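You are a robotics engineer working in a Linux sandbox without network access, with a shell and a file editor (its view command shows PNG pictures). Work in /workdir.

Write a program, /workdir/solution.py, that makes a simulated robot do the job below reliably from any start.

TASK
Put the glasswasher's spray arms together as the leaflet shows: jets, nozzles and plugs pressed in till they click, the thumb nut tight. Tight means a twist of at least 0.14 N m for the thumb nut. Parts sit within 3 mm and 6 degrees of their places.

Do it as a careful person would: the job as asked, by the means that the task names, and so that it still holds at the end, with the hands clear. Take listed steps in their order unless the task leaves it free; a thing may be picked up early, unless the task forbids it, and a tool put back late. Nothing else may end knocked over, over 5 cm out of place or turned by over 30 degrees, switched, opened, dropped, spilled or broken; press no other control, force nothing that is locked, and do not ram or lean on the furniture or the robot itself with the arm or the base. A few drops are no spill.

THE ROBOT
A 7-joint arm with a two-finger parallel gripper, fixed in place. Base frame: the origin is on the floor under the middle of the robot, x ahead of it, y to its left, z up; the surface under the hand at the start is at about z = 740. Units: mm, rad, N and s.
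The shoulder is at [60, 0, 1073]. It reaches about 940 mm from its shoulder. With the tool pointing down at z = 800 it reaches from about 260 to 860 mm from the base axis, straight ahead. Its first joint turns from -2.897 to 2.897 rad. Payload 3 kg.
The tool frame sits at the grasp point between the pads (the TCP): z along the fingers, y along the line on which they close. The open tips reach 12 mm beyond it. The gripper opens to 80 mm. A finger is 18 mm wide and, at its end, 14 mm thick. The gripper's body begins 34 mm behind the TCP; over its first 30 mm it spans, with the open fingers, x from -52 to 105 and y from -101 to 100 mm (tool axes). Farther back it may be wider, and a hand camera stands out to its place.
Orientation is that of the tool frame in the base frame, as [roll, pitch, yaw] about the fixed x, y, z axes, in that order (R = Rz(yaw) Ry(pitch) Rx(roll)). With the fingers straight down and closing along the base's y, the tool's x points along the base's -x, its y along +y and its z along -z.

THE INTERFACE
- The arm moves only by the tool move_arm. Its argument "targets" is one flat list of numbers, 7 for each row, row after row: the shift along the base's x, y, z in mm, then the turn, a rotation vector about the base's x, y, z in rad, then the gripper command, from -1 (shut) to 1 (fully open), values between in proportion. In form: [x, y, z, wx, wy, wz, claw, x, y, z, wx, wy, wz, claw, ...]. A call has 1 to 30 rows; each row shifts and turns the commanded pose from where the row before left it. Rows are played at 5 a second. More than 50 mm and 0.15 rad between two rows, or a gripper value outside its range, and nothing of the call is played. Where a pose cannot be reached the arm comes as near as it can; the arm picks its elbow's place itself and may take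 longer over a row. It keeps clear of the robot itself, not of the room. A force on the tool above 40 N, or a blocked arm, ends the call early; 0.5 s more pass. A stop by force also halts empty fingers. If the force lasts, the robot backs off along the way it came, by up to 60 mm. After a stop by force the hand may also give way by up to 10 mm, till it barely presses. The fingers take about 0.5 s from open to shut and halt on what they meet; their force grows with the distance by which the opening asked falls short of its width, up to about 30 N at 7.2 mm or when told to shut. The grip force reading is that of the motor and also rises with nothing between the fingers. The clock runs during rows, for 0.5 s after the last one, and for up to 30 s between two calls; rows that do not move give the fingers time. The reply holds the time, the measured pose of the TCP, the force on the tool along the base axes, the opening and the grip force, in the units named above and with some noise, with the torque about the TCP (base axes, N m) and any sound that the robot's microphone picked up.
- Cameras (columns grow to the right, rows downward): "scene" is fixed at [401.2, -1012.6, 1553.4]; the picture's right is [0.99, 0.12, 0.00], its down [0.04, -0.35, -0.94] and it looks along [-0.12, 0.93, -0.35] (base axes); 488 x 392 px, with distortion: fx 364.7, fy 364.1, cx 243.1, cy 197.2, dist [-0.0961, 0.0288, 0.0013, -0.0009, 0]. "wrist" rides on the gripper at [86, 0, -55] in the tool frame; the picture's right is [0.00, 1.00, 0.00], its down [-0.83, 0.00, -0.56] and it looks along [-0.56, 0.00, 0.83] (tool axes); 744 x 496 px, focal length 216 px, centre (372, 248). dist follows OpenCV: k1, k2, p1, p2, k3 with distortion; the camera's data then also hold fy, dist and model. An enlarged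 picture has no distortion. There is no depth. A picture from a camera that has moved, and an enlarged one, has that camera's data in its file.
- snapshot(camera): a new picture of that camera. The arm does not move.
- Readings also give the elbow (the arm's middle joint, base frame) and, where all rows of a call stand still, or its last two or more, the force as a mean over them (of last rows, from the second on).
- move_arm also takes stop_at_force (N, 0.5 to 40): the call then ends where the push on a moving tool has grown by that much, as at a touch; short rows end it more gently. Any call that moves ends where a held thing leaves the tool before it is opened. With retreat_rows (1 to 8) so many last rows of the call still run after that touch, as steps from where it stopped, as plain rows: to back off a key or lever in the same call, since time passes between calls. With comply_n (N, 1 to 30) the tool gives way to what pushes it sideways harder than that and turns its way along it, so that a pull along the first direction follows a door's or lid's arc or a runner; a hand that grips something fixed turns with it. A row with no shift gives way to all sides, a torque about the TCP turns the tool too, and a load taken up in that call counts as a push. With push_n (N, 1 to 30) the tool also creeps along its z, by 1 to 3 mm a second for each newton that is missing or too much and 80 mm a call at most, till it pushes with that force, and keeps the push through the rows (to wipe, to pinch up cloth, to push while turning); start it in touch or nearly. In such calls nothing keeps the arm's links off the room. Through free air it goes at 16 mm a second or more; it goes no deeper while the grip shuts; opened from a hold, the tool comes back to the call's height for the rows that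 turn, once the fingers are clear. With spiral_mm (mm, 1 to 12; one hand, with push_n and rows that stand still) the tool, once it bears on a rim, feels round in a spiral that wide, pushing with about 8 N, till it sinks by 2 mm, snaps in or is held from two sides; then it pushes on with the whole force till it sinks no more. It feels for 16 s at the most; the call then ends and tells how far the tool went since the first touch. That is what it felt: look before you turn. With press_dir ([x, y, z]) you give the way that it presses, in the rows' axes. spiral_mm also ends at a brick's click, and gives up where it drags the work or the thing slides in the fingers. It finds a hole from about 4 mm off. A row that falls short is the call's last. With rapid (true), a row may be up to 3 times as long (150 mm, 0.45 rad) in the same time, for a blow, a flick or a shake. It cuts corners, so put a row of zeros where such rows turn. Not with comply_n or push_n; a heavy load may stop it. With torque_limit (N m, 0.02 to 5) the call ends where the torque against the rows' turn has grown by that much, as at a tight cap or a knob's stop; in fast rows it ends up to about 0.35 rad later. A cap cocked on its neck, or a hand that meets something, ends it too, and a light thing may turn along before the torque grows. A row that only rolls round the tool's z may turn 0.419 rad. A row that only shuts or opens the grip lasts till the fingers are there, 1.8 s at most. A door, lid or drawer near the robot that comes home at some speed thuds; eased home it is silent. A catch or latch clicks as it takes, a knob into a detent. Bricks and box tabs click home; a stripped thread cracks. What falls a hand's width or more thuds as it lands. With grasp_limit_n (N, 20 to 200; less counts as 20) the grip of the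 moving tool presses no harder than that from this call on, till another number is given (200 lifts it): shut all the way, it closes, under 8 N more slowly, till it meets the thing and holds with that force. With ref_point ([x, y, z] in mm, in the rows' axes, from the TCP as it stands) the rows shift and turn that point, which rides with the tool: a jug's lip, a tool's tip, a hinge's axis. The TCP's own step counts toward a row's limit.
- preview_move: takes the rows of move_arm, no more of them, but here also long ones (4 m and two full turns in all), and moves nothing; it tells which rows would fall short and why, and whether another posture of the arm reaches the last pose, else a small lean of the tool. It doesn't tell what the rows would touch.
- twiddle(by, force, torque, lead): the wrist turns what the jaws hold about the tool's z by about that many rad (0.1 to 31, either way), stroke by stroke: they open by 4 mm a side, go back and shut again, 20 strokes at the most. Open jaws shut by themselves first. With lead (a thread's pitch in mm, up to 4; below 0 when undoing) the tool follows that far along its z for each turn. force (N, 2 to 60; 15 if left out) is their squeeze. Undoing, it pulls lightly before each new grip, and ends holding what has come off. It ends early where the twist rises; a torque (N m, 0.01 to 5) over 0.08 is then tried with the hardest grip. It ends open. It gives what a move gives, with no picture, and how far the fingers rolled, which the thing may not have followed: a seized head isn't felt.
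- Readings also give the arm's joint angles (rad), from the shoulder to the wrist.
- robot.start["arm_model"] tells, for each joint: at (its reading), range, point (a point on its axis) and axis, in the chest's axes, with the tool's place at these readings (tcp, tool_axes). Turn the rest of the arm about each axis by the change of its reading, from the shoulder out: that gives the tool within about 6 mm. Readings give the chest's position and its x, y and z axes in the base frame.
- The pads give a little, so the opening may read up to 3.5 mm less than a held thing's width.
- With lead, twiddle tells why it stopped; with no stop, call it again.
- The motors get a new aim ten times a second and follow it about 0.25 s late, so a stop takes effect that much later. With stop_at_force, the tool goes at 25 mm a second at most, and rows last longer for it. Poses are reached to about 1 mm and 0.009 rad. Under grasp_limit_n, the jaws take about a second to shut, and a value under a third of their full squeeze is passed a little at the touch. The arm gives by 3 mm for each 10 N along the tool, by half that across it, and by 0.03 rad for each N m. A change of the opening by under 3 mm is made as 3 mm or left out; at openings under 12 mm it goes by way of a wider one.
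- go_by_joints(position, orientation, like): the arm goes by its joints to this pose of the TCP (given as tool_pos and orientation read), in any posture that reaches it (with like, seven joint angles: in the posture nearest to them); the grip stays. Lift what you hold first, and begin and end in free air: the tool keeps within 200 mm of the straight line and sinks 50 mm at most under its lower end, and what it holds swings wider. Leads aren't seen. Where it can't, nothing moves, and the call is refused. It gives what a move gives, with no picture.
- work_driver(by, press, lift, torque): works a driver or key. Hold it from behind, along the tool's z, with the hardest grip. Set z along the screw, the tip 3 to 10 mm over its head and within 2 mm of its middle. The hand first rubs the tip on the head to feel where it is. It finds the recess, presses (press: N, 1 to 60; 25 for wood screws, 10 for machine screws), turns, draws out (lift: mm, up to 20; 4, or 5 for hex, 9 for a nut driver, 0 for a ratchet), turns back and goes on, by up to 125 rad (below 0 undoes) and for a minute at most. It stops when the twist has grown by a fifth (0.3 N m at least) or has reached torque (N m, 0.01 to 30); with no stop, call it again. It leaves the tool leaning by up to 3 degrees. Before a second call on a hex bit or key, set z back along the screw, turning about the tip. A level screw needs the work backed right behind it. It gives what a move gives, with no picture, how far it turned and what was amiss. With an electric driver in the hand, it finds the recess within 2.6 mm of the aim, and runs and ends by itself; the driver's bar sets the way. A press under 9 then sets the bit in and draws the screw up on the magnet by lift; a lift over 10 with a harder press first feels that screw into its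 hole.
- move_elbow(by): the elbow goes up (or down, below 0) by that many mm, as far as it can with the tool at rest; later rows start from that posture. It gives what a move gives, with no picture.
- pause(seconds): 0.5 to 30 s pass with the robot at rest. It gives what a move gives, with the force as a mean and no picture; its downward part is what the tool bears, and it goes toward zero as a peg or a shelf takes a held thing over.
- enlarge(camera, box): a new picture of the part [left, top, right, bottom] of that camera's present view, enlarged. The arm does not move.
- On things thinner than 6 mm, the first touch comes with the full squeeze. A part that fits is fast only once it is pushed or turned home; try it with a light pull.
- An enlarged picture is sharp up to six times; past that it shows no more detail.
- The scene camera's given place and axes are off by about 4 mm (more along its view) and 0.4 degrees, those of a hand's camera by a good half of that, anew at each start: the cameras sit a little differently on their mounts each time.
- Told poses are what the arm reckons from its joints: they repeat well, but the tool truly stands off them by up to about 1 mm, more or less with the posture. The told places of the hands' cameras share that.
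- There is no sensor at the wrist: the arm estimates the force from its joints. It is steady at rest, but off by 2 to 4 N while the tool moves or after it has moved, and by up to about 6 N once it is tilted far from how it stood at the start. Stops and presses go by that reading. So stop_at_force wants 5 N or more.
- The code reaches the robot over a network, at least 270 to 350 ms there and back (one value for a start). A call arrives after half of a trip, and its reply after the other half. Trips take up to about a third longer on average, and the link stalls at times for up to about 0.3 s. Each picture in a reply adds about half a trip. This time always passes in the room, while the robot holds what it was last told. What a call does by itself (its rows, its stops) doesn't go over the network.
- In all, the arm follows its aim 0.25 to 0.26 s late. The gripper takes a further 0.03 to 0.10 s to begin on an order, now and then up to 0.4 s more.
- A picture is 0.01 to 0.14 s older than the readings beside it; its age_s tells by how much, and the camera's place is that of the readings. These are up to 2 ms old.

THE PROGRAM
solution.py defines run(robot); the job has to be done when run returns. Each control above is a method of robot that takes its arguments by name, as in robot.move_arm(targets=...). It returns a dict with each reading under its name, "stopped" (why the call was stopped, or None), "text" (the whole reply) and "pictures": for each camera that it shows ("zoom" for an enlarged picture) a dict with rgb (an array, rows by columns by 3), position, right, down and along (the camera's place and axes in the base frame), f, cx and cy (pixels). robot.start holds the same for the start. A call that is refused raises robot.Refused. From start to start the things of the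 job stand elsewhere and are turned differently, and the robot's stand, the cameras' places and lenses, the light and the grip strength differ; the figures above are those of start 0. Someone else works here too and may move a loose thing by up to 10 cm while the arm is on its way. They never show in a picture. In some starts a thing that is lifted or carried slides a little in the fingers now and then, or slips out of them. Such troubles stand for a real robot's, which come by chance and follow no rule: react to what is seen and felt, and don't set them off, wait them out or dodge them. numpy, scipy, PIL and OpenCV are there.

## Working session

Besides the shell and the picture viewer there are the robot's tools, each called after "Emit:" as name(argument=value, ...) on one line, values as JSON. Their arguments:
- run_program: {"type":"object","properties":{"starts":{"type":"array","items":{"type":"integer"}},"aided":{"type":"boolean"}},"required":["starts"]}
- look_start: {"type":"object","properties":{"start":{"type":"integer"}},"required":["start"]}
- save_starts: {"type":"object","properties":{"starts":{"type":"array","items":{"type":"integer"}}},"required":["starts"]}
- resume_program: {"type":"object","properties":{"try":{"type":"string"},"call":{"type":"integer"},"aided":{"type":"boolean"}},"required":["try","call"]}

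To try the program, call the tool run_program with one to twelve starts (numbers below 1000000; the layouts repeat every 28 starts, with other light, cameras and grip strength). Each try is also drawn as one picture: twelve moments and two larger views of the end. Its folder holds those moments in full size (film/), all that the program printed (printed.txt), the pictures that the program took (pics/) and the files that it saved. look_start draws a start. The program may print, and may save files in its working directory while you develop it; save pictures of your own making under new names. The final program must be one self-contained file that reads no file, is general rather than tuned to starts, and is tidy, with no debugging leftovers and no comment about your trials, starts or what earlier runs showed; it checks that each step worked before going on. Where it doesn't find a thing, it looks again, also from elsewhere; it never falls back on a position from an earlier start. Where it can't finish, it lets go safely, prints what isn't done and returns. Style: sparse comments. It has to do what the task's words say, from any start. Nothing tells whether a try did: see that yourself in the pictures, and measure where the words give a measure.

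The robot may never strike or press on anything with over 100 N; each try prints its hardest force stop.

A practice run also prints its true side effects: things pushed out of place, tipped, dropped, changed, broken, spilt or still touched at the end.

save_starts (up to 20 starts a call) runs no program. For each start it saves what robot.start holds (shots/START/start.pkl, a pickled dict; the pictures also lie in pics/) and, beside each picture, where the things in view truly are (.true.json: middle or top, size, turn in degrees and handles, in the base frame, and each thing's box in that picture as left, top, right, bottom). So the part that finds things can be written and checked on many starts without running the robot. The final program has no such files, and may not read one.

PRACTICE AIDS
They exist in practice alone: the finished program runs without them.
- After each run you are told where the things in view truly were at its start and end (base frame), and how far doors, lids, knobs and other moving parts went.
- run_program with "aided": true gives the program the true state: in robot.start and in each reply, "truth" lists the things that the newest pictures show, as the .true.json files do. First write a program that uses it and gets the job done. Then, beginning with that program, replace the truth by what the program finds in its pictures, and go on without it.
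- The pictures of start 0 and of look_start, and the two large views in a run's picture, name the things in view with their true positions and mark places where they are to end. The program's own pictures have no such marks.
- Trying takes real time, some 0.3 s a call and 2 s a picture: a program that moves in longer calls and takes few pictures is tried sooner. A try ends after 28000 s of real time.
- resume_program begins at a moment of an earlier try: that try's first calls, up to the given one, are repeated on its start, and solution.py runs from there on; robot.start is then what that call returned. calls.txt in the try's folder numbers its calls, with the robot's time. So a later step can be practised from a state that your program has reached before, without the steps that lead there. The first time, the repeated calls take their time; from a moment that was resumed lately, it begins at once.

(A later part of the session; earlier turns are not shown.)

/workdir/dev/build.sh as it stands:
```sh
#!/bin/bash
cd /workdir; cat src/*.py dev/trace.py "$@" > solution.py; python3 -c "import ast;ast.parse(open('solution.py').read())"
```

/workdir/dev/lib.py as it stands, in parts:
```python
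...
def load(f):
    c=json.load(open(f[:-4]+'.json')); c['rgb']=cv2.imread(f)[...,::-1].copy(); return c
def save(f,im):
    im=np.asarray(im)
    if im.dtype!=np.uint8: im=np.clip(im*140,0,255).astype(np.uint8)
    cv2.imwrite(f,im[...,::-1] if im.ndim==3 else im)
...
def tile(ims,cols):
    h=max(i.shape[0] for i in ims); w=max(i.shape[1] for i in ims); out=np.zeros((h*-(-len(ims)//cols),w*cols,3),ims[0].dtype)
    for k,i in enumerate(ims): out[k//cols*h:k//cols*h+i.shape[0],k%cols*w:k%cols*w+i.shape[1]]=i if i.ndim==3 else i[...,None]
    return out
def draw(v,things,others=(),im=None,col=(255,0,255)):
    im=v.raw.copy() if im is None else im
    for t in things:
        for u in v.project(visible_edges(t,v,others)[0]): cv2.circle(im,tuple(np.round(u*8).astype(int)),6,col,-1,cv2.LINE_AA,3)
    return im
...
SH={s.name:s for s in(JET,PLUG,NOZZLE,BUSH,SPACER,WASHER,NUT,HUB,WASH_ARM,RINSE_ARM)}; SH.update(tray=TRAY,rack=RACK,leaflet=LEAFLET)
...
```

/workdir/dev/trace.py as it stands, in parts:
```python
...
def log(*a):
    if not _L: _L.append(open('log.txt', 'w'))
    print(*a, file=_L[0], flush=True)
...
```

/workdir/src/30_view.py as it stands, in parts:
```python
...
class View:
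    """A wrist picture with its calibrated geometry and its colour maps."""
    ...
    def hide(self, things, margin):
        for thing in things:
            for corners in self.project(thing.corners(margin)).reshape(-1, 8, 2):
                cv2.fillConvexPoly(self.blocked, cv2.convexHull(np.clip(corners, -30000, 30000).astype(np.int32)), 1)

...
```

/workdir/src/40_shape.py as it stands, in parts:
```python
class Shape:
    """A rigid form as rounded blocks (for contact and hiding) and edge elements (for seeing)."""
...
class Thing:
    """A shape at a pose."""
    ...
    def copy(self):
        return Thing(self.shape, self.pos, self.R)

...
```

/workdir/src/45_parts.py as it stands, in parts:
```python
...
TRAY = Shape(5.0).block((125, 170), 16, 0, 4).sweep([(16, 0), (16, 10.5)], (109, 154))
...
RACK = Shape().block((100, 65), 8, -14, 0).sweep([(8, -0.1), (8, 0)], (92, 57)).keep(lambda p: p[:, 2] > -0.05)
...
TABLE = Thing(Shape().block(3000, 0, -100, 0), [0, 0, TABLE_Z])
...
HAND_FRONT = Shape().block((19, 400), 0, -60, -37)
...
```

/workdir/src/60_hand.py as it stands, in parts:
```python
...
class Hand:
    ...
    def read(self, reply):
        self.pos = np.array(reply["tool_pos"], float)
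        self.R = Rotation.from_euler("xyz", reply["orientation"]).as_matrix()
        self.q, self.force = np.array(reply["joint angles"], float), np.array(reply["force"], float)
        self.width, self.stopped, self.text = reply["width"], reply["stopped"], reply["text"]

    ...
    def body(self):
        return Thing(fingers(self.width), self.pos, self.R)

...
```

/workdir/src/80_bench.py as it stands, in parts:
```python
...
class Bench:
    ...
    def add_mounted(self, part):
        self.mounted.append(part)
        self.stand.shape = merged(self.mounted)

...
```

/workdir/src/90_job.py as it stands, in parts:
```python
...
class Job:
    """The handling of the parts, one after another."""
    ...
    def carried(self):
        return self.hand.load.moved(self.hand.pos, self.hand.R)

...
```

```bash
cd /workdir && cat runs/018_start{1,4}/log.txt
```

```text
[26] scan: [546.32 227.16 739.74] 200 new: ['wash jet [654.7 373.6 752.3] t0 s0.97', 'wash jet [658.1 344.8 753.7] t89 s0.97', 'wash jet [503.1 222.  757.7] t0 s0.96', 'wash jet [585.3 111.3 754.5] t91 s0.94'] gone: ['wash jet [658.3 344.5 754.1] t90 s0.97', 'wash jet [503.5 221.8 757.6] t0 s0.97', 'wash jet [654.9 372.9 752.4] t0 s0.96'] (9s)
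[26] survey: clock 77.5 cal [ 0.43 -0.08 -0.81 -0.54  1.17  1.67] rack s0.90 hub [298.84 482.32 740.76] s0.90 fixtures 7 missing []
  wash arm [241.7 652.4 743.8] t0 s0.82
  rinse arm [161.  745.8 743.2] t0 s0.92
  bearing bush [601.  359.  743.7] t0 s0.91
  arm spacer [668.7 285.6 743.6] t0 s0.78
  thrust washer [745.2 268.8 743.4] t0 s0.72
  thumb nut [723.8 367.6 744.6] t0 s0.81
  wash jet [670.2 459.4 753.1] t2 s0.97
  wash jet [581.8 415.8 752.5] t0 s0.97
  end plug [715.4 175.  748.2] t0 s0.98
  end plug [520.3 355.1 752.3] t0 s0.96
  rinse nozzle [570.3 215.3 757.7] t0 s0.98
  rinse nozzle [604.1 178.6 757.7] t0 s0.98
  rinse nozzle [484.4 192.8 753. ] t91 s0.95
  rinse nozzle [548.9 130.4 752.3] t90 s0.94
  wash jet [654.7 373.6 752.3] t0 s0.97
  wash jet [658.1 344.8 753.7] t89 s0.97
  wash jet [503.1 222.  757.7] t0 s0.96
  wash jet [585.3 111.3 754.5] t91 s0.94 (47s)
END clock 77.5 cpu 47
[30] scan: [485.04 146.66 739.62] 200 new: ['arm spacer [560.8  12.2 739.5] t0 s0.70'] gone: [] 
[30] survey: clock 90.1 cal [-0.51  0.2   1.18  2.54 -1.47  4.49] rack s0.84 hub [387.14 487.33 740.5 ] s0.83 fixtures 6 missing []
  wash arm [ 83.7 673.2 744.6] t0 s0.79
  rinse arm [ 48.7 720.8 743. ] t0 s0.88
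  bearing bush [534.7 238.6 743.8] t0 s0.84
  thrust washer [585.2 331.7 743.3] t0 s0.71
  thumb nut [655.2 283.2 745.4] t0 s0.85
  wash jet [672.1 191.  755.6] t89 s0.97
  wash jet [389.2 260.7 750. ] t91 s0.95
  wash jet [431.8  99.7 756.3] t43 s0.95
  wash jet [680.8 383.3 755.6] t180 s0.95
  wash jet [485.4 285.6 754.4] t90 s0.95
  wash jet [442.4 139.4 757.5] t0 s0.92
  end plug [587.3 366.9 752.2] t50 s0.97
  end plug [709.1 223.2 752.3] t0 s0.95
  rinse nozzle [544.7 100.6 757.5] t0 s0.96
  rinse nozzle [509.4 135.9 757.5] t0 s0.96
  rinse nozzle [512.9  68.9 757.5] t0 s0.96
  rinse nozzle [475.7 172.6 757.5] t0 s0.92
  arm spacer [560.8  12.2 739.5] t0 s0.70 (46s)
END clock 90.1 cpu 46
```

```bash
cd /workdir && dev/build.sh
```

```text
(no output)
```

Emit:
run_program(starts=[20,1])

```text
start 20: the program ran to its end; ended at 111 s after 44 calls; force stops 0; side effects: arms bush is still touched; picture: runs/019_start20/film.png
truly, at the start (base frame, mm): spray arm hub middle [29.0, 662.0, 806.0], turned -156.0 degrees; wash arm middle [-259.0, 587.0, 772.0], turned 89.0 degrees; rinse arm middle [-359.0, 588.0, 753.0], turned 89.0 degrees; bearing bush middle [319.0, 598.0, 750.0], turned 3.0 degrees; arm spacer middle [351.0, 700.0, 754.0], turned 156.0 degrees; thrust washer middle [195.0, 655.0, 745.0], turned 67.0 degrees; wash jet middle [253.0, 694.0, 756.0], turned -10.0 degrees; wash jet middle [454.0, 443.0, 756.0], turned 158.0 degrees; wash jet middle [226.0, 501.0, 756.0], turned -53.0 degrees; wash jet middle [315.0, 505.0, 761.0], turned 0.0 degrees; wash jet middle [195.0, 428.0, 752.0], turned -159.0 degrees; wash jet middle [436.0, 606.0, 756.0], turned 60.0 degrees; end plug middle [273.0, 744.0, 756.0], turned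 161.0 degrees; end plug middle [479.0, 525.0, 752.0], turned -86.0 degrees; rinse nozzle middle [365.0, 428.0, 752.0], turned 115.0 degrees; rinse nozzle middle [415.0, 460.0, 762.0], turned 0.0 degrees
truly, at the end (base frame, mm): spray arm hub middle [29.0, 662.0, 806.0], turned -156.0 degrees; wash arm middle [-259.0, 587.0, 772.0], turned 89.0 degrees; rinse arm middle [-359.0, 588.0, 753.0], turned 89.0 degrees; bearing bush middle [319.0, 598.0, 934.0], turned 3.0 degrees; arm spacer middle [351.0, 700.0, 754.0], turned 156.0 degrees; thrust washer middle [195.0, 655.0, 745.0], turned 67.0 degrees; wash jet middle [253.0, 694.0, 756.0], turned -10.0 degrees; wash jet middle [454.0, 443.0, 756.0], turned 158.0 degrees; wash jet middle [226.0, 501.0, 756.0], turned -53.0 degrees; wash jet middle [315.0, 505.0, 761.0], turned 0.0 degrees; wash jet middle [195.0, 428.0, 752.0], turned -159.0 degrees; wash jet middle [436.0, 606.0, 756.0], turned 60.0 degrees; end plug middle [273.0, 744.0, 756.0], turned 161.0 degrees; end plug middle [479.0, 525.0, 752.0], turned -86.0 degrees; rinse nozzle middle [365.0, 428.0, 752.0], turned 115.0 degrees; rinse nozzle middle [415.0, 460.0, 762.0], turned 0.0 degrees
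Not finished: no way for the arm.

start 1: the program ran to its end; ended at 818 s after 363 calls; force stops 0; side effects: none; picture: runs/019_start1/film.png
truly, at the start (base frame, mm): spray arm hub middle [297.0, 482.0, 806.0], turned -65.0 degrees; wash arm middle [241.0, 652.0, 772.0], turned -139.0 degrees; rinse arm middle [160.0, 745.0, 753.0], turned 44.0 degrees; bearing bush middle [600.0, 359.0, 750.0], turned -48.0 degrees; arm spacer middle [668.0, 285.0, 754.0], turned -48.0 degrees; thrust washer middle [744.0, 268.0, 749.0], turned -177.0 degrees; wash jet middle [669.0, 458.0, 756.0], turned -18.0 degrees; wash jet middle [502.0, 221.0, 761.0], turned -48.0 degrees; wash jet middle [654.0, 372.0, 756.0], turned 132.0 degrees; wash jet middle [580.0, 109.0, 754.0], turned -64.0 degrees; wash jet middle [659.0, 347.0, 754.0], turned 146.0 degrees; wash jet middle [581.0, 415.0, 756.0], turned 122.0 degrees; end plug middle [714.0, 174.0, 752.0], turned 106.0 degrees; end plug middle [519.0, 355.0, 756.0], turned -151.0 degrees; rinse nozzle middle [486.0, 190.0, 752.0], turned 54.0 degrees; rinse nozzle middle [550.0, 127.0, 752.0], turned 42.0 degrees
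truly, at the end (base frame, mm): spray arm hub middle [297.0, 482.0, 806.0], turned -65.0 degrees; wash arm middle [297.0, 482.0, 816.0], turned 179.0 degrees; rinse arm middle [160.0, 745.0, 753.0], turned 44.0 degrees; bearing bush middle [297.0, 482.0, 782.0], turned -11.0 degrees; arm spacer middle [668.0, 285.0, 754.0], turned -48.0 degrees; thrust washer middle [744.0, 268.0, 749.0], turned -177.0 degrees; wash jet middle [403.0, 480.0, 812.0], turned -55.0 degrees; wash jet middle [370.0, 481.0, 812.0], turned -26.0 degrees; wash jet middle [191.0, 483.0, 812.0], turned 84.0 degrees; wash jet middle [580.0, 110.0, 755.0], turned -64.0 degrees; wash jet middle [337.0, 481.0, 812.0], turned -41.0 degrees; wash jet middle [224.0, 483.0, 812.0], turned -143.0 degrees; end plug middle [714.0, 174.0, 752.0], turned 106.0 degrees; end plug middle [519.0, 356.0, 756.0], turned -151.0 degrees; rinse nozzle middle [488.0, 193.0, 752.0], turned 53.0 degrees; rinse nozzle middle [568.0, 216.0, 762.0], turned -48.0 degrees
Not finished: there is no way to take the wash jet.
```

```bash
cd /workdir; wc runs/019*/log.txt; sed -n '20,110p' runs/019_start20/log.txt | cut -c1-230 | sed 's/  */ /g'
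```

```text
  140  1730 10165 runs/019_start1/log.txt
   34   449  2412 runs/019_start20/log.txt
  174  2179 12577 total
 wash jet [435.5 605.8 752.3] t0 s0.95 (46s)
[26] choose: ===== clock 77.0 bearing bush [318.4 597.5 743. ] t0 s0.89 cost 2.66 w40 take tilt 45 put tilt 45 held [-10.24 0. 15.24] lift 0.7 seat [ 0. 0. 36.] at [ 27.43 661.57 775.33] (6s)
[28] follow_loose: True d[ 0.24 0.04 -0.01] a0.0 s1.00 
[30] follow_loose: True d[ 0.12 -0.05 -0.15] a0.0 s1.00 
[34] take: w37.8 
[34] RETRY in bring: no way for the arm | [317.4 600.2 826. ] w37.8 None
[34] RETRY in bring: no way for the arm | [317.4 600.2 826. ] w37.8 None
[34] RETRY in bring: no way for the arm | [317.4 600.2 826. ] w37.8 None
[34] RETRY in bring: no way for the arm | [317.4 600.2 826. ] w37.8 None
[34] RETRY in bring: no way for the arm | [317.4 600.2 826. ] w37.8 None
[34] RETRY in bring: no way for the arm | [317.4 600.2 826. ] w37.8 None
[34] RETRY in bring: no way for the arm | [317.4 600.2 826. ] w37.8 None
[34] RETRY in bring: no way for the arm | [317.4 600.2 826. ] w37.8 None
[34] RETRY in bring: no way for the arm | [317.4 600.2 826. ] w37.8 None
END clock 110.6 cpu 53
```

```bash
cd /workdir && sed -n '21,140p' runs/019_start1/log.txt | cut -c1-200 | sed 's/  */ /g; s/\[ /[/g; s/follow_//' | awk 'NR<52 || NR>84'; sed -n '66,112p' runs/019_start1/calls.txt | awk '{printf "%s %s %s; ", $1,$2,$4}'
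```

```text
[26] choose: ===== clock 76.6 bearing bush [601.1 359.1 743.7] t0 s0.90 cost 3.41 w40 take tilt 12 put tilt 12 held [-1.25 0. 16.87] lift 52.0 seat [0. 0. 36.] at [298.72 482.39 776.77] (7s)
[28] loose: True d[0.11 0.28 -0.14] a0.0 s1.00 
[30] loose: True d[0.15 -0.04 -0.2 ] a0.0 s0.99 
[34] take: w38.5 
[36] load: d[-1.31 -0.39 0.63] r[0. -0.85 0. ] s0.96 
[36] stand: True d[-0.01 0.21 -0.22] r[0.03 0. -0. ] s0.91 
[39] load: d[-0.25 0.23 0.4 ] r[0.01 -0.2 0. ] s0.97 
[39] stand: True d[-0.01 0.06 -0.02] r[0.11 -0.02 -0. ] s0.89 
[42] bring: height 52.2 F[1.9 5.4 0. ] 
[46] stand: True d[-0.37 -0.26 -0.06] r[-0.1 0.02 -0. ] s0.80 
[46] seated: True 
[46] choose: ===== clock 123.4 wash arm [241.7 652.4 743.8] t0 s0.83 cost 0.37 w22.0 take tilt 0 put tilt 0 held [0. 0. 57.] lift 3.5 seat [0. 0. 48.] at [298.33 482.37 788.47] 
[48] loose: True d[0.42 0.03 0.26] a0.1 s0.96 
[50] loose: True d[-0.03 -0.05 0.04] a0.0 s0.97 
[54] take: w21.8 
[56] load: d[-0.72 -0.64 -0.28] r[0.08 -0.53 -0.22] s0.98 
[56] stand: True d[0.16 -0.28 0.33] r[0.04 -0.04 -0. ] s0.88 
[59] load: d[-0.28 -0.05 0.12] r[-0.09 -0.2 0.15] s0.98 
[59] stand: True d[0.16 0.01 -0.27] r[0.11 0.01 0. ] s0.88 
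[62] bring: height 3.5 F[1. 0.8 -1.5] 
[66] stand: True d[-0.16 0.05 -0.18] r[0.04 0.03 0. ] s0.77 
[66] seated: True 
[66] choose: ===== clock 158.8 wash jet [503.1 222.1 757.8] t0 s0.96 cost 0.35 w21.0 take tilt 0 put tilt 0 held [0. 0. 14.5] lift 1.0 seat [73. 0. 68.] at [371.53 482.13 808.32] 
[69] loose: True d[0.12 0.06 -0.14] a0.0 s0.96 
[71] loose: True d[0.16 0.12 -0.16] a0.0 s0.95 
[75] take: w19.6 
[77] load: d[-0.57 -0.94 -0. ] r[-0.01 1.01 -0. ] s0.92 
[77] stand: True d[0.15 -0.42 -0.57] r[-0.01 -0.06 0.13] s0.82 
[80] load: d[-0.58 0.56 0.1 ] r[-0. 0.61 -0. ] s0.95 
[80] stand: True d[0.02 0.12 -0.06] r[0.03 -0.03 0.06] s0.82 
[83] bring: height 1.2 F[3.2 1.6 1.4] 
[88] stand: True d[-0.53 0.22 -0.25] r[-0.09 -0.02 -0.35] s0.78 
[88] seated: True 
[95] read: [371.3 483.9 835.3] F[1.1 0.3 17.3] w0.0 ['heard: snap'] 
[96] press_home: True 
[96] choose: ===== clock 208.5 wash jet [581.8 415.8 753.1] t1 s0.97 cost 0.28 w21.0 take tilt 1 put tilt 0 held [0. 0. 14.5] lift 1.0 seat [-73. 0. 68.] at [225.04 482.33 807.39] 
[98] loose: True d[0.85 0.26 -0.13] a0.9 s0.95 
[100] loose: True d[0.17 -0.31 -0.23] a0.5 s0.96 
[104] take: w19.6 
[108] load: d[-1.56 0.1 0.45] r[0.02 1.11 -0. ] s0.95 
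[108] stand: True d[-0.1 0.7 0.59] r[0.13 0.02 0.05] s0.82 
[111] load: d[-0.17 -0.11 0.45] r[0.01 1.09 -0. ] s0.93 
[111] stand: True d[0.2 0.05 -0.03] r[0.05 -0.05 -0.01] s0.81 
[114] bring: height 1.4 F[2.7 1.1 1.7] 
[119] stand: True d[-0.28 -0.29 0.3 ] r[-0.04 0.01 0.3 ] s0.79 
[119] seated: True 
[125] read: [226.1 483.3 835.5] F[0.5 0.9 14.3] w0.0 ['heard: snap'] 
[126] press_home: True 
[126] choose: ===== clock 258.5 wash jet [669.7 459.3 754.1] t4 s0.99 cost 0.36 w21.0 take tilt -4 put tilt 0 held [0. 0. 14.5] lift 1.0 seat [106. 0. 68.] at [403.85 482.76 808.5 ] 
[131] loose: True d[0.77 -0.54 -0.18] a1.9 s0.95 
[133] loose: True d[-0.05 -0.06 -0.36] a2.2 s0.96 
[227] load: d[-0.29 -0.45 0.15] r[0. 0.29 -0.01] s0.88 
[227] stand: True d[0.33 -0.58 -0.49] r[0.05 0.28 0.35] s0.79 
[230] load: d[-0.04 0.2 0.08] r[-0.01 0.13 0.01] s0.82 
[230] stand: True d[-0.04 0.07 -0.03] r[0.02 -0.02 -0.02] s0.75 
[233] bring: height 3.6 F[-2.5 0.9 -0.1] 
[240] stand: True d[0.11 0.05 -0.03] r[0.02 0.08 -0.26] s0.83 
[240] seated: True 
[246] read: [338.8 482.8 836.3] F[-2.1 -0.8 18.5] w0.0 ['heard: snap'] 
[247] press_home: True 
[255] scan: [656.04 379.21 748.24] 70 new: [] gone: ['wash jet [656. 379.2 748.2] t87 s0.95'] 
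[255] RETRY in choose: there is no way to take the wash jet | [650.7 377.5 890.1] w0.0 None
[263] scan: [338.7 481.38 808.24] 170 new: [] gone: [] 
[271] scan: [546.13 227.58 739.86] 200 new: ['wash jet [585.3 111.1 754.7] t91 s0.94'] gone: [] (4s)
[271] choose: ===== clock 550.1 rinse nozzle [548.5 130.4 752.5] t91 s0.93 cost 3.76 w27.0 take tilt 0 put tilt 0 held [-7.5 4.5 12. ] lift 0.8 seat None at [183.38 602.11 751.8 ] (15s)
[273] loose: True d[0.01 -0.12 -0.02] a0.3 s0.95 
[275] loose: True d[-0.04 0.1 -0.11] a0.4 s0.94 
[276] read: [545.4 123.5 769.5] F[-0.3 1.1 0.6] w32.9 stopped in row 10: the force on the tool changed by as much as was ask 
[276] RETRY in take: the fingers met something | [545.4 123.5 769.5] w32.9 stopped in row 10: the force on the tool changed by as much as was asked; the commanded pose now lies on the row's line, as f
[278] choose: ===== clock 578.6 rinse nozzle [548.5 130.4 752.4] t91 s0.94 cost 3.87 w27.0 take tilt 0 put tilt 0 held [-7.5 4.5 12. ] lift 0.8 seat None at [183.36 602.07 751.8 ] (8s)
[280] loose: True d[0.17 0.03 0.04] a0.4 s0.95 
[282] loose: True d[-0.07 0.11 -0.11] a0.2 s0.95 
[286] take: w26.6 
[302] scan: [183.36 602.07 751.8 ] 70 new: ['rinse nozzle [183.3 604.9 752.5] t89 s0.94'] gone: [] 
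[310] scan: [585.28 111.11 754.68] 70 new: ['wash jet [584.4 111.7 754.9] t90 s0.95'] gone: ['wash jet [585.3 111.1 754.7] t91 s0.94'] 
[310] RETRY in choose: there is no way to take the wash jet | [684.4 143.4 844. ] w32.6 None
[320] scan: [584.41 111.71 754.94] 70 new: ['wash jet [584.5 111.8 754.8] t92 s0.95'] gone: ['wash jet [584.4 111.7 754.9] t90 s0.95'] 
[320] RETRY in choose: there is no way to take the wash jet | [683.5 143.4 844.1] w32.6 None
[330] scan: [584.49 111.83 754.81] 70 new: ['wash jet [584.2 111.7 754.8] t90 s0.95'] gone: ['wash jet [584.5 111.8 754.8] t92 s0.95'] 
[330] RETRY in choose: there is no way to take the wash jet | [683.4 143.9 843.6] w32.6 None
[340] scan: [584.18 111.67 754.81] 70 new: ['wash jet [584.3 111.7 754.9] t90 s0.95'] gone: ['wash jet [584.2 111.7 754.8] t90 s0.95'] 
[340] RETRY in choose: there is no way to take the wash jet | [683.2 143.4 843.5] w32.6 None
[350] scan: [584.31 111.67 754.9 ] 70 new: ['wash jet [584.5 111.9 755. ] t91 s0.95'] gone: ['wash jet [584.3 111.7 754.9] t90 s0.95'] 
[350] RETRY in choose: there is no way to take the wash jet | [683.4 143.9 844.1] w32.6 None
[360] scan: [584.5 111.86 755.03] 70 new: ['wash jet [584.5 111.7 755. ] t92 s0.95'] gone: ['wash jet [584.5 111.9 755. ] t91 s0.95'] 
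[360] RETRY in choose: there is no way to take the wash jet | [683.8 143.8 844.2] w32.6 None
END clock 818.0 cpu 167
66 159.1 enlarge; 67 164.0 go_by_joints; 68 167.5 move_arm; 69 167.8 enlarge; 70 171.8 move_arm; 71 172.2 enlarge; 72 175.3 move_arm; 73 176.6 move_arm; 74 178.2 move_arm; 75 179.7 move_arm; 76 181.8 go_by_joints; 77 182.2 enlarge; 78 183.8 move_arm; 79 185.5 move_arm; 80 185.8 enlarge; 81 187.5 move_arm; 82 189.8 move_arm; 83 190.8 move_arm; 84 192.1 move_arm; 85 193.6 move_arm; 86 194.8 move_arm; 87 196.3 go_by_joints; 88 196.7 enlarge; 89 199.0 move_arm; 90 200.5 move_arm; 91 201.8 move_arm; 92 203.1 move_arm; 93 204.3 move_arm; 94 205.6 move_arm; 95 207.0 move_arm; 96 208.5 move_arm; 97 212.5 go_by_joints; 98 212.9 enlarge; 99 216.9 move_arm; 100 217.4 enlarge; 101 220.5 move_arm; 102 221.7 move_arm; 103 223.4 move_arm; 104 225.0 move_arm; 105 227.0 move_arm; 106 229.5 go_by_joints; 107 232.8 move_arm; 108 233.1 enlarge; 109 234.9 move_arm; 110 236.7 move_arm; 111 237.1 enlarge; 112 238.7 move_arm; 
```

```bash
cd /workdir && cat > dev/lg.sh <<'E'
#!/bin/bash
# usage: lg.sh dir [from to] : brief log
f=/workdir/runs/$1/log.txt
if [ -n "$2" ]; then awk -v a=$2 -v b=$3 '{n=substr($1,2)+0} /^\[[0-9]+\]/ && n>=a && n<=b' $f; else grep -E "RETRY|scan:|False|END|Error|find_stand|seat None|thud|left the|File" $f; fi | sed 's/  */ /g; s/\[ /[/g; s/follow_//; s/stopped in row [0-9]*: the force on the tool changed[^|]*/TOUCH/; s/wash //g; s/rinse nozzle/nozzle/g; s/end plug/plug/g; s/===== //'"; s/'//g" | cut -c1-${W:-210}
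E
chmod +x dev/lg.sh; dev/lg.sh 019_start1 134 226 | grep -E "RETRY|scan|False|choose|read"; grep -i refus runs/019_start20/calls.txt | head -2; tail -3 runs/019_start20/calls.txt
cat >> dev/lib.py <<'E'
SH.update(table=TABLE.shape)
def unpk(t):
    if t is None: return None
    if isinstance(t[0],str): return TABLE if t[0]=='table' else Thing(SH[t[0]],t[1],t[2])
    s=Shape(); s.blocks=t[0]; return Thing(s,t[1],t[2])
class Fake:
    class Refused(Exception): pass
    def __init__(s,n): s.start=pickle.load(open(f'/workdir/shots/{n%28}/start.pkl','rb'))
def job_from(W,n=0):
    J=Job(Fake(n)); B=J.bench; B.fixtures=[unpk(t) for t in W['fixtures']]; B.loose=[unpk(t) for t in W['loose']]
    B.trays=[t for t in B.fixtures if t.shape is TRAY]; B.rack=([t for t in B.fixtures if t.shape is RACK]+[None])[0]; B.stand=unpk(W['stand'])
    for t in W['mounted']: B.add_mounted(unpk(t))
    B.wanted={SH[k]:v for k,v in W['wanted'].items()}; J.hand.q=W['q']; J.hand.load=unpk(W['load']); J.hand.lens.error=W['err']; J.hand.lens.gain=W['gain']
    return J
def moment(d,n):
    pos,R,w,told,f,c,err,gain,jpg,W=pickle.load(open(f'/workdir/runs/{d}/v{n:04d}.pkl','rb'))
    J=job_from(W,int(d.split('start')[1].split('_')[0])); H=J.hand; H.pos,H.R,H.width=pos,R,w
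    v=View(dict(rgb=cv2.imdecode(jpg,1)[...,::-1].copy(),position=told[0],right=told[1][:,0],down=told[1][:,1],along=told[1][:,2],f=f,cx=c[0]+.5,cy=c[1]+.5),H.lens)
    v.hide([H.body(),Thing(HAND_FRONT,pos,R)],1.2); return J,v
def shots(d,a=0,b=9999): return [n for n in sorted(int(f[-8:-4]) for f in glob.glob(f'/workdir/runs/{d}/v*.pkl')) if a<=n<=b]
def overlay(d,n,dots=True):
    J,v=moment(d,n); B=J.bench; im=v.raw.copy()
    if dots:
        ld=[J.carried()] if J.hand.load else []
        im=draw(v,[B.stand,*[t for t in B.loose+B.fixtures if len(t.shape.edges)]],ld,im); im=draw(v,ld,(),im,(0,255,255))
    cv2.putText(im,str(n),(5,25),0,.9,(255,0,0),2); return im
def sheet(d,ns,cols=3,k=.6,dots=True): save('/workdir/pics/m.png',cv2.resize(tile([overlay(d,n,dots) for n in ns],cols),None,fx=k,fy=k,interpolation=cv2.INTER_AREA))
E
python3 - <<'E'
exec(open('/workdir/dev/lib.py').read())
print(shots('019_start1',150,312))
sheet('019_start1',[39,59,77,80,88,227,230,273,275,304,306,308])
E
```

```text
[157] read: [404.6 481.4 834.8] F[0.2 0.4 18.1] w0.0 [heard: snap] 
[158] choose: clock 310.5 jet [654.7 374. 752.7] t5 s0.98 cost 0.51 w21.0 take tilt -5 put tilt 0 held [0. 0. 16.] lift 1.0 seat [-106. 0. 68.] at [192.96 484.94 807.85] 
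[188] read: [192.6 486.9 834.7] F[-0.6 2. 17.9] w0.0 [heard: snap] 
[189] choose: clock 362.1 jet [658.2 344.9 754.4] t87 s0.98 cost 1.09 w21.0 take tilt 5 put tilt 7 held [6.44 0. 5.85] lift 0.8 seat None at [183.32 602.16 753.69] (10s)
[215] scan: [183.32 602.16 753.69] 70 new: [jet [184.1 600.8 754.6] t89 s0.96] gone: [] 
[215] choose: clock 423.2 jet [184.1 600.8 754.6] t89 s0.96 cost 1.99 w21.0 take tilt 44 put tilt -45 held [4.6 0. 14.1] lift 4.5 seat [40. 0. 68.] at [338.1 481.75 808.95] 
33 103.6 s move_arm
34 105.1 s move_arm
35 110.6 s move_arm
[150, 160, 162, 170, 173, 181, 194, 196, 202, 209, 211, 213, 215, 217, 219, 227, 230, 240, 249, 251, 253, 255, 257, 259, 261, 263, 265, 267, 269, 271, 273, 275, 280, 282, 296, 298, 300, 302, 304, 306, 308, 310]
```

View /workdir/pics/m.png

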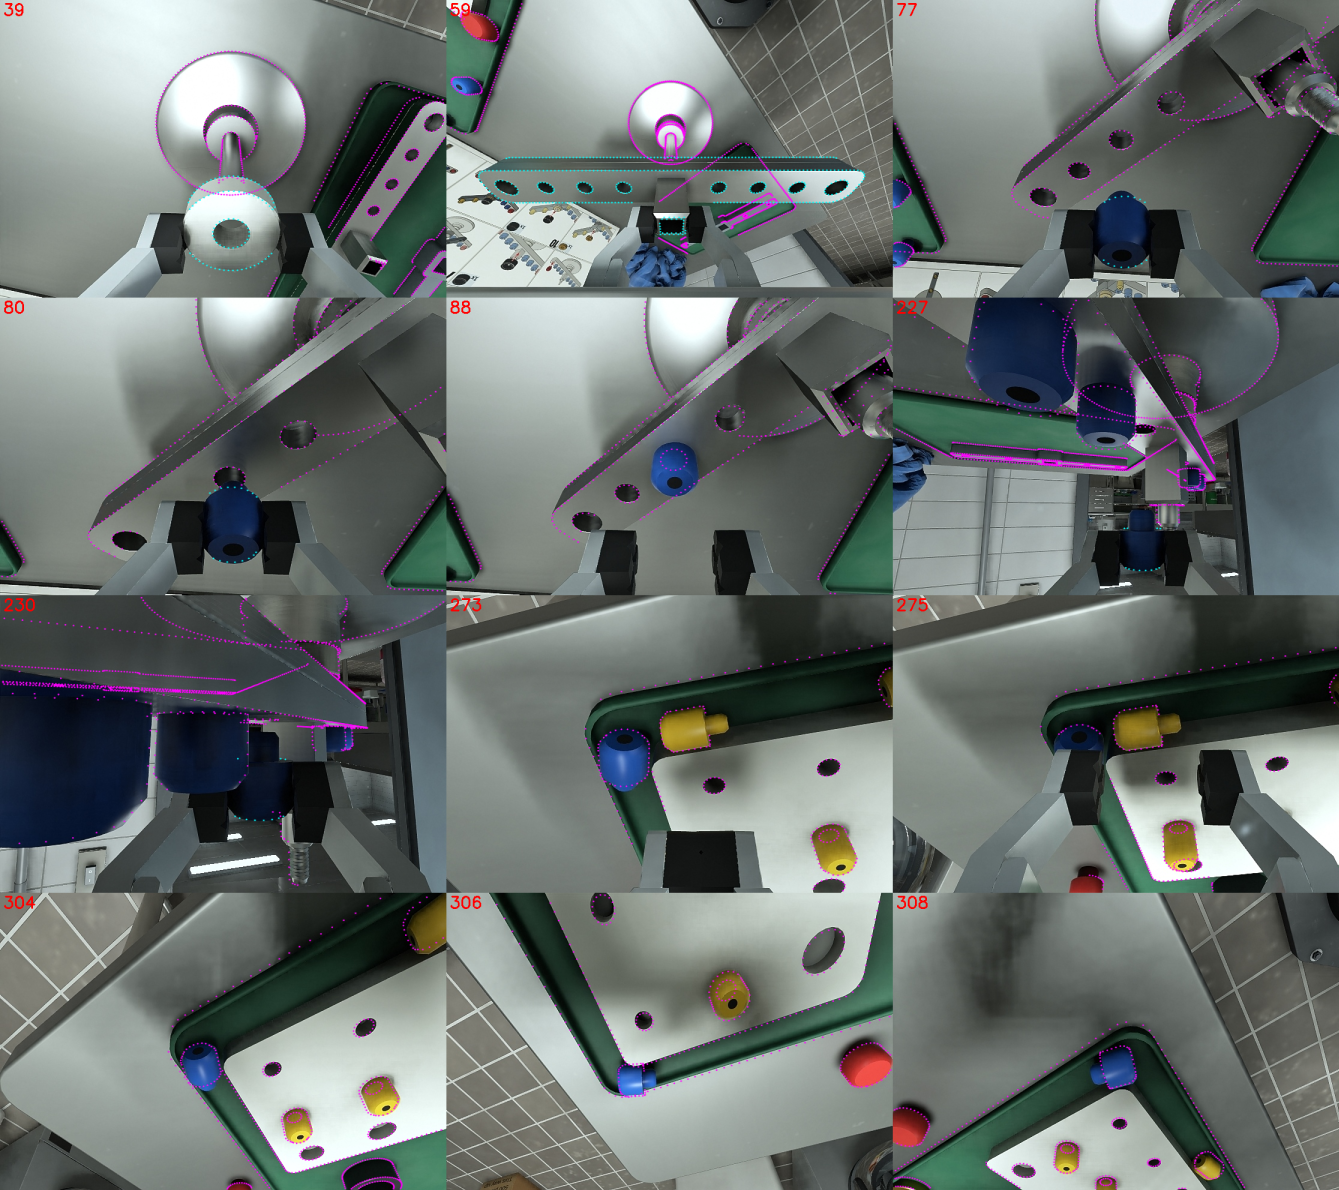

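```bash
cd /workdir; wc -l src/*.py; ls dev runs | head -80; cat src/10_head.py src/20_kin.py
```

```text
   66 src/10_head.py
   79 src/20_kin.py
  103 src/30_view.py
  151 src/40_shape.py
   85 src/45_parts.py
   93 src/50_fit.py
  104 src/55_shade.py
  137 src/60_hand.py
  194 src/70_find.py
  123 src/75_plan.py
  187 src/80_bench.py
  387 src/90_job.py
 1709 total
dev:
b.py
build.sh
cal.py
ed.py
h.py
hub.py
ik.py
lg.sh
lib.py
o.py
prof.py
t1.py
t10.py
t2.py
t3.py
t4.py
t5.py
t6.py
t7.py
t8.py
t9.py
trace.py
world0.pkl
world18.pkl
world21.pkl
world23.pkl
world4.pkl
world8.pkl

runs:
002_start1
004_start0
005_start0
006_start1
007_start0
008_start0
009_start0
010_start0
011_start0
012_start0
013_start0
014_start0
015_start18
015_start3
015_start4
015_start5
016_start0
016_start13
016_start18
016_start2
016_start21
016_start23
016_start25
016_start27
016_start4
016_start6
016_start8
016_start9
017_start2
018_start1
018_start4
019_start1
019_start20
"""Assembles the glasswasher's spray arms with the wrist camera and the gripper."""
from types import SimpleNamespace

import cv2
import numpy as np
from scipy import ndimage
from scipy.spatial.transform import Rotation

UP = np.array([0.0, 0.0, 1.0])
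CAMERA_AT = np.array([86.0, 0.0, -55.0])
CAMERA_AXES = np.array([[0.0, -0.829, -0.559], [1.0, 0.0, 0.0], [0.0, -0.559, 0.829]])


def unit(v):
    v = np.asarray(v, float)
    return v / (np.linalg.norm(v, axis=-1, keepdims=True) + 1e-12)


def norm(v):
    return np.linalg.norm(v, axis=-1)


def rot(v):
    return Rotation.from_rotvec(v).as_matrix()


def rotvec(m):
    return Rotation.from_matrix(m).as_rotvec()


def rot_z(a):
    return rot(np.multiply.outer(a, UP))


def heading(a):
    return np.stack([np.cos(a), np.sin(a), 0 * np.asarray(a, float)], -1)


def bearing(v):
    v = np.asarray(v)
    return np.arctan2(v[..., 1], v[..., 0])


def wrap(a, period=2 * np.pi):
    return (a + period / 2) % period - period / 2


def at_height(p, z):
    return np.array([p[0], p[1], z], float)


def frame_about(axis):
    side = unit(np.cross(axis, UP if abs(axis[2]) < 0.9 else [1.0, 0.0, 0.0]))
    return np.column_stack([side, np.cross(axis, side), axis])


def turn_onto(a, b):
    """The least rotation that takes the direction a to b."""
    return rot(unit(np.cross(a, b)) * np.arccos(np.clip(a @ b, -1, 1)))


def tool_frame(yaw, tilt=0.0):
    """Fingers down with the camera facing yaw; a positive tilt raises the camera."""
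    return rot_z(yaw) @ rot(np.multiply.outer(tilt, [0.0, 1.0, 0.0])) @ np.diag([-1.0, 1.0, -1.0])


MAST, HEAD = np.array([-174.0, 186.0]), np.array([-115.0, 175.0, 1550.0])


class Kinematics:
    """Forward and inverse kinematics of the arm, for many postures at once."""

    def __init__(self, start):
        model = start["arm_model"]
        axes, origin = np.array(start["chest axes"]).T, np.array(start["chest position"])
        self.points = np.array(model["point"]) @ axes.T + origin
        self.axes = unit(np.array(model["axis"]) @ axes.T)
        self.tcp = axes @ model["tcp"] + origin
        self.tool = Rotation.from_matrix(axes @ np.array(model["tool_axes"]).T).as_matrix()
        self.zero = np.array(model["at"])
        self.low, self.high = np.array(model["range"]).T
        self.cross = np.cross(np.eye(3), self.axes[:, None, :])
        self.shoulder = self.points[0]

    def forward(self, q):
        d = (np.atleast_2d(q) - self.zero)[..., None, None]
        turns = np.eye(3) + np.sin(d) * self.cross + (1 - np.cos(d)) * (self.cross @ self.cross)
        R, t = np.broadcast_to(np.eye(3), (len(d), 3, 3)), np.zeros((len(d), 3))
        points, axes = [], []
        for i in range(7):
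            points.append(R @ self.points[i] + t)
            axes.append(R @ self.axes[i])
            R = R @ turns[:, i]
            t = points[-1] - R @ self.points[i]
        return R @ self.tcp + t, R @ self.tool, np.stack(points, 1), np.stack(axes, 1)

    def linearise(self, q, p, R):
        here, frame, points, axes = self.forward(q)
        jac = np.concatenate([np.cross(axes, here[:, None] - points) / 400, axes], 2)
        return np.hstack([(p - here) / 400, rotvec(R @ frame.transpose(0, 2, 1))]), jac

    def solve(self, p, R, seed, steps=25, swivel=None):
        """Postures that reach the poses, and whether they do; with swivel the elbow is steered too."""
        q = np.array(np.broadcast_to(seed, (len(p), 7)))
        for k in range(steps):
            error, jac = self.linearise(q, p, R)
            flat = jac.transpose(0, 2, 1)
            inverse = jac @ np.linalg.inv(flat @ jac + (2e-3 if k < steps - 4 else 2e-4) * np.eye(6))
            move = inverse @ error[..., None]
            if swivel is not None and k < steps - 4:
                pull = np.maximum(self.low + 0.5 - q, 0) - np.maximum(q - self.high + 0.5, 0)
                pull[:, 2] -= 0.5 * (q[:, 2] - swivel)
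                move += 0.5 * (np.eye(7) - inverse @ flat) @ pull[..., None]
            move = move[..., 0]
            move /= np.maximum(1, np.abs(move).max(1, keepdims=True) / 0.5)
            q = np.clip(q + move, self.low + 0.03, self.high - 0.03)
        return q, norm(self.linearise(q, p, R)[0]) < 0.004

    def postures(self, p, R):
        """Elbow-up postures for the poses."""
        azimuth = bearing(p - self.shoulder)
        side = R[:, :, 1]
        spin = wrap(bearing(side) - np.pi / 2 - azimuth - 0.78) + 0.78
        seed = np.tile([0.0, 0.3, 0.0, 1.8, 0.0, 1.0, 0.0], (len(p), 1))
        seed[:, 0], seed[:, 6] = azimuth, np.clip(-spin, self.low[6] + 0.2, self.high[6] - 0.2)
        q, reached = self.solve(p, R, seed, swivel=0.0)
        for swivel in (0.35, 0.7, 1.05):
            tight = reached & (self.own_room(q) < 15)
            if tight.any():
                q[tight], reached[tight] = self.solve(p[tight], R[tight], q[tight], swivel=swivel)
        return q, reached & (self.own_room(q) > 0)

    def own_room(self, q):
        """Spare distance from the forearm to the robot's mast and head."""
        joints = self.forward(q)[2]
        limb = np.linspace(joints[:, 3], joints[:, 5], 8, axis=1)
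        return np.minimum(norm(limb[..., :2] - MAST) - 110, norm(limb - HEAD) - 210).min(1)

    def ease(self, q):
        """Room to the nearest joint limit, and distance from a singular posture."""
        jac = self.linearise(q, np.zeros(3), np.eye(3))[1]
        room = np.minimum(q - self.low, self.high - q).min(1)
        return room, np.linalg.svd(jac, compute_uv=False)[:, -1]
```

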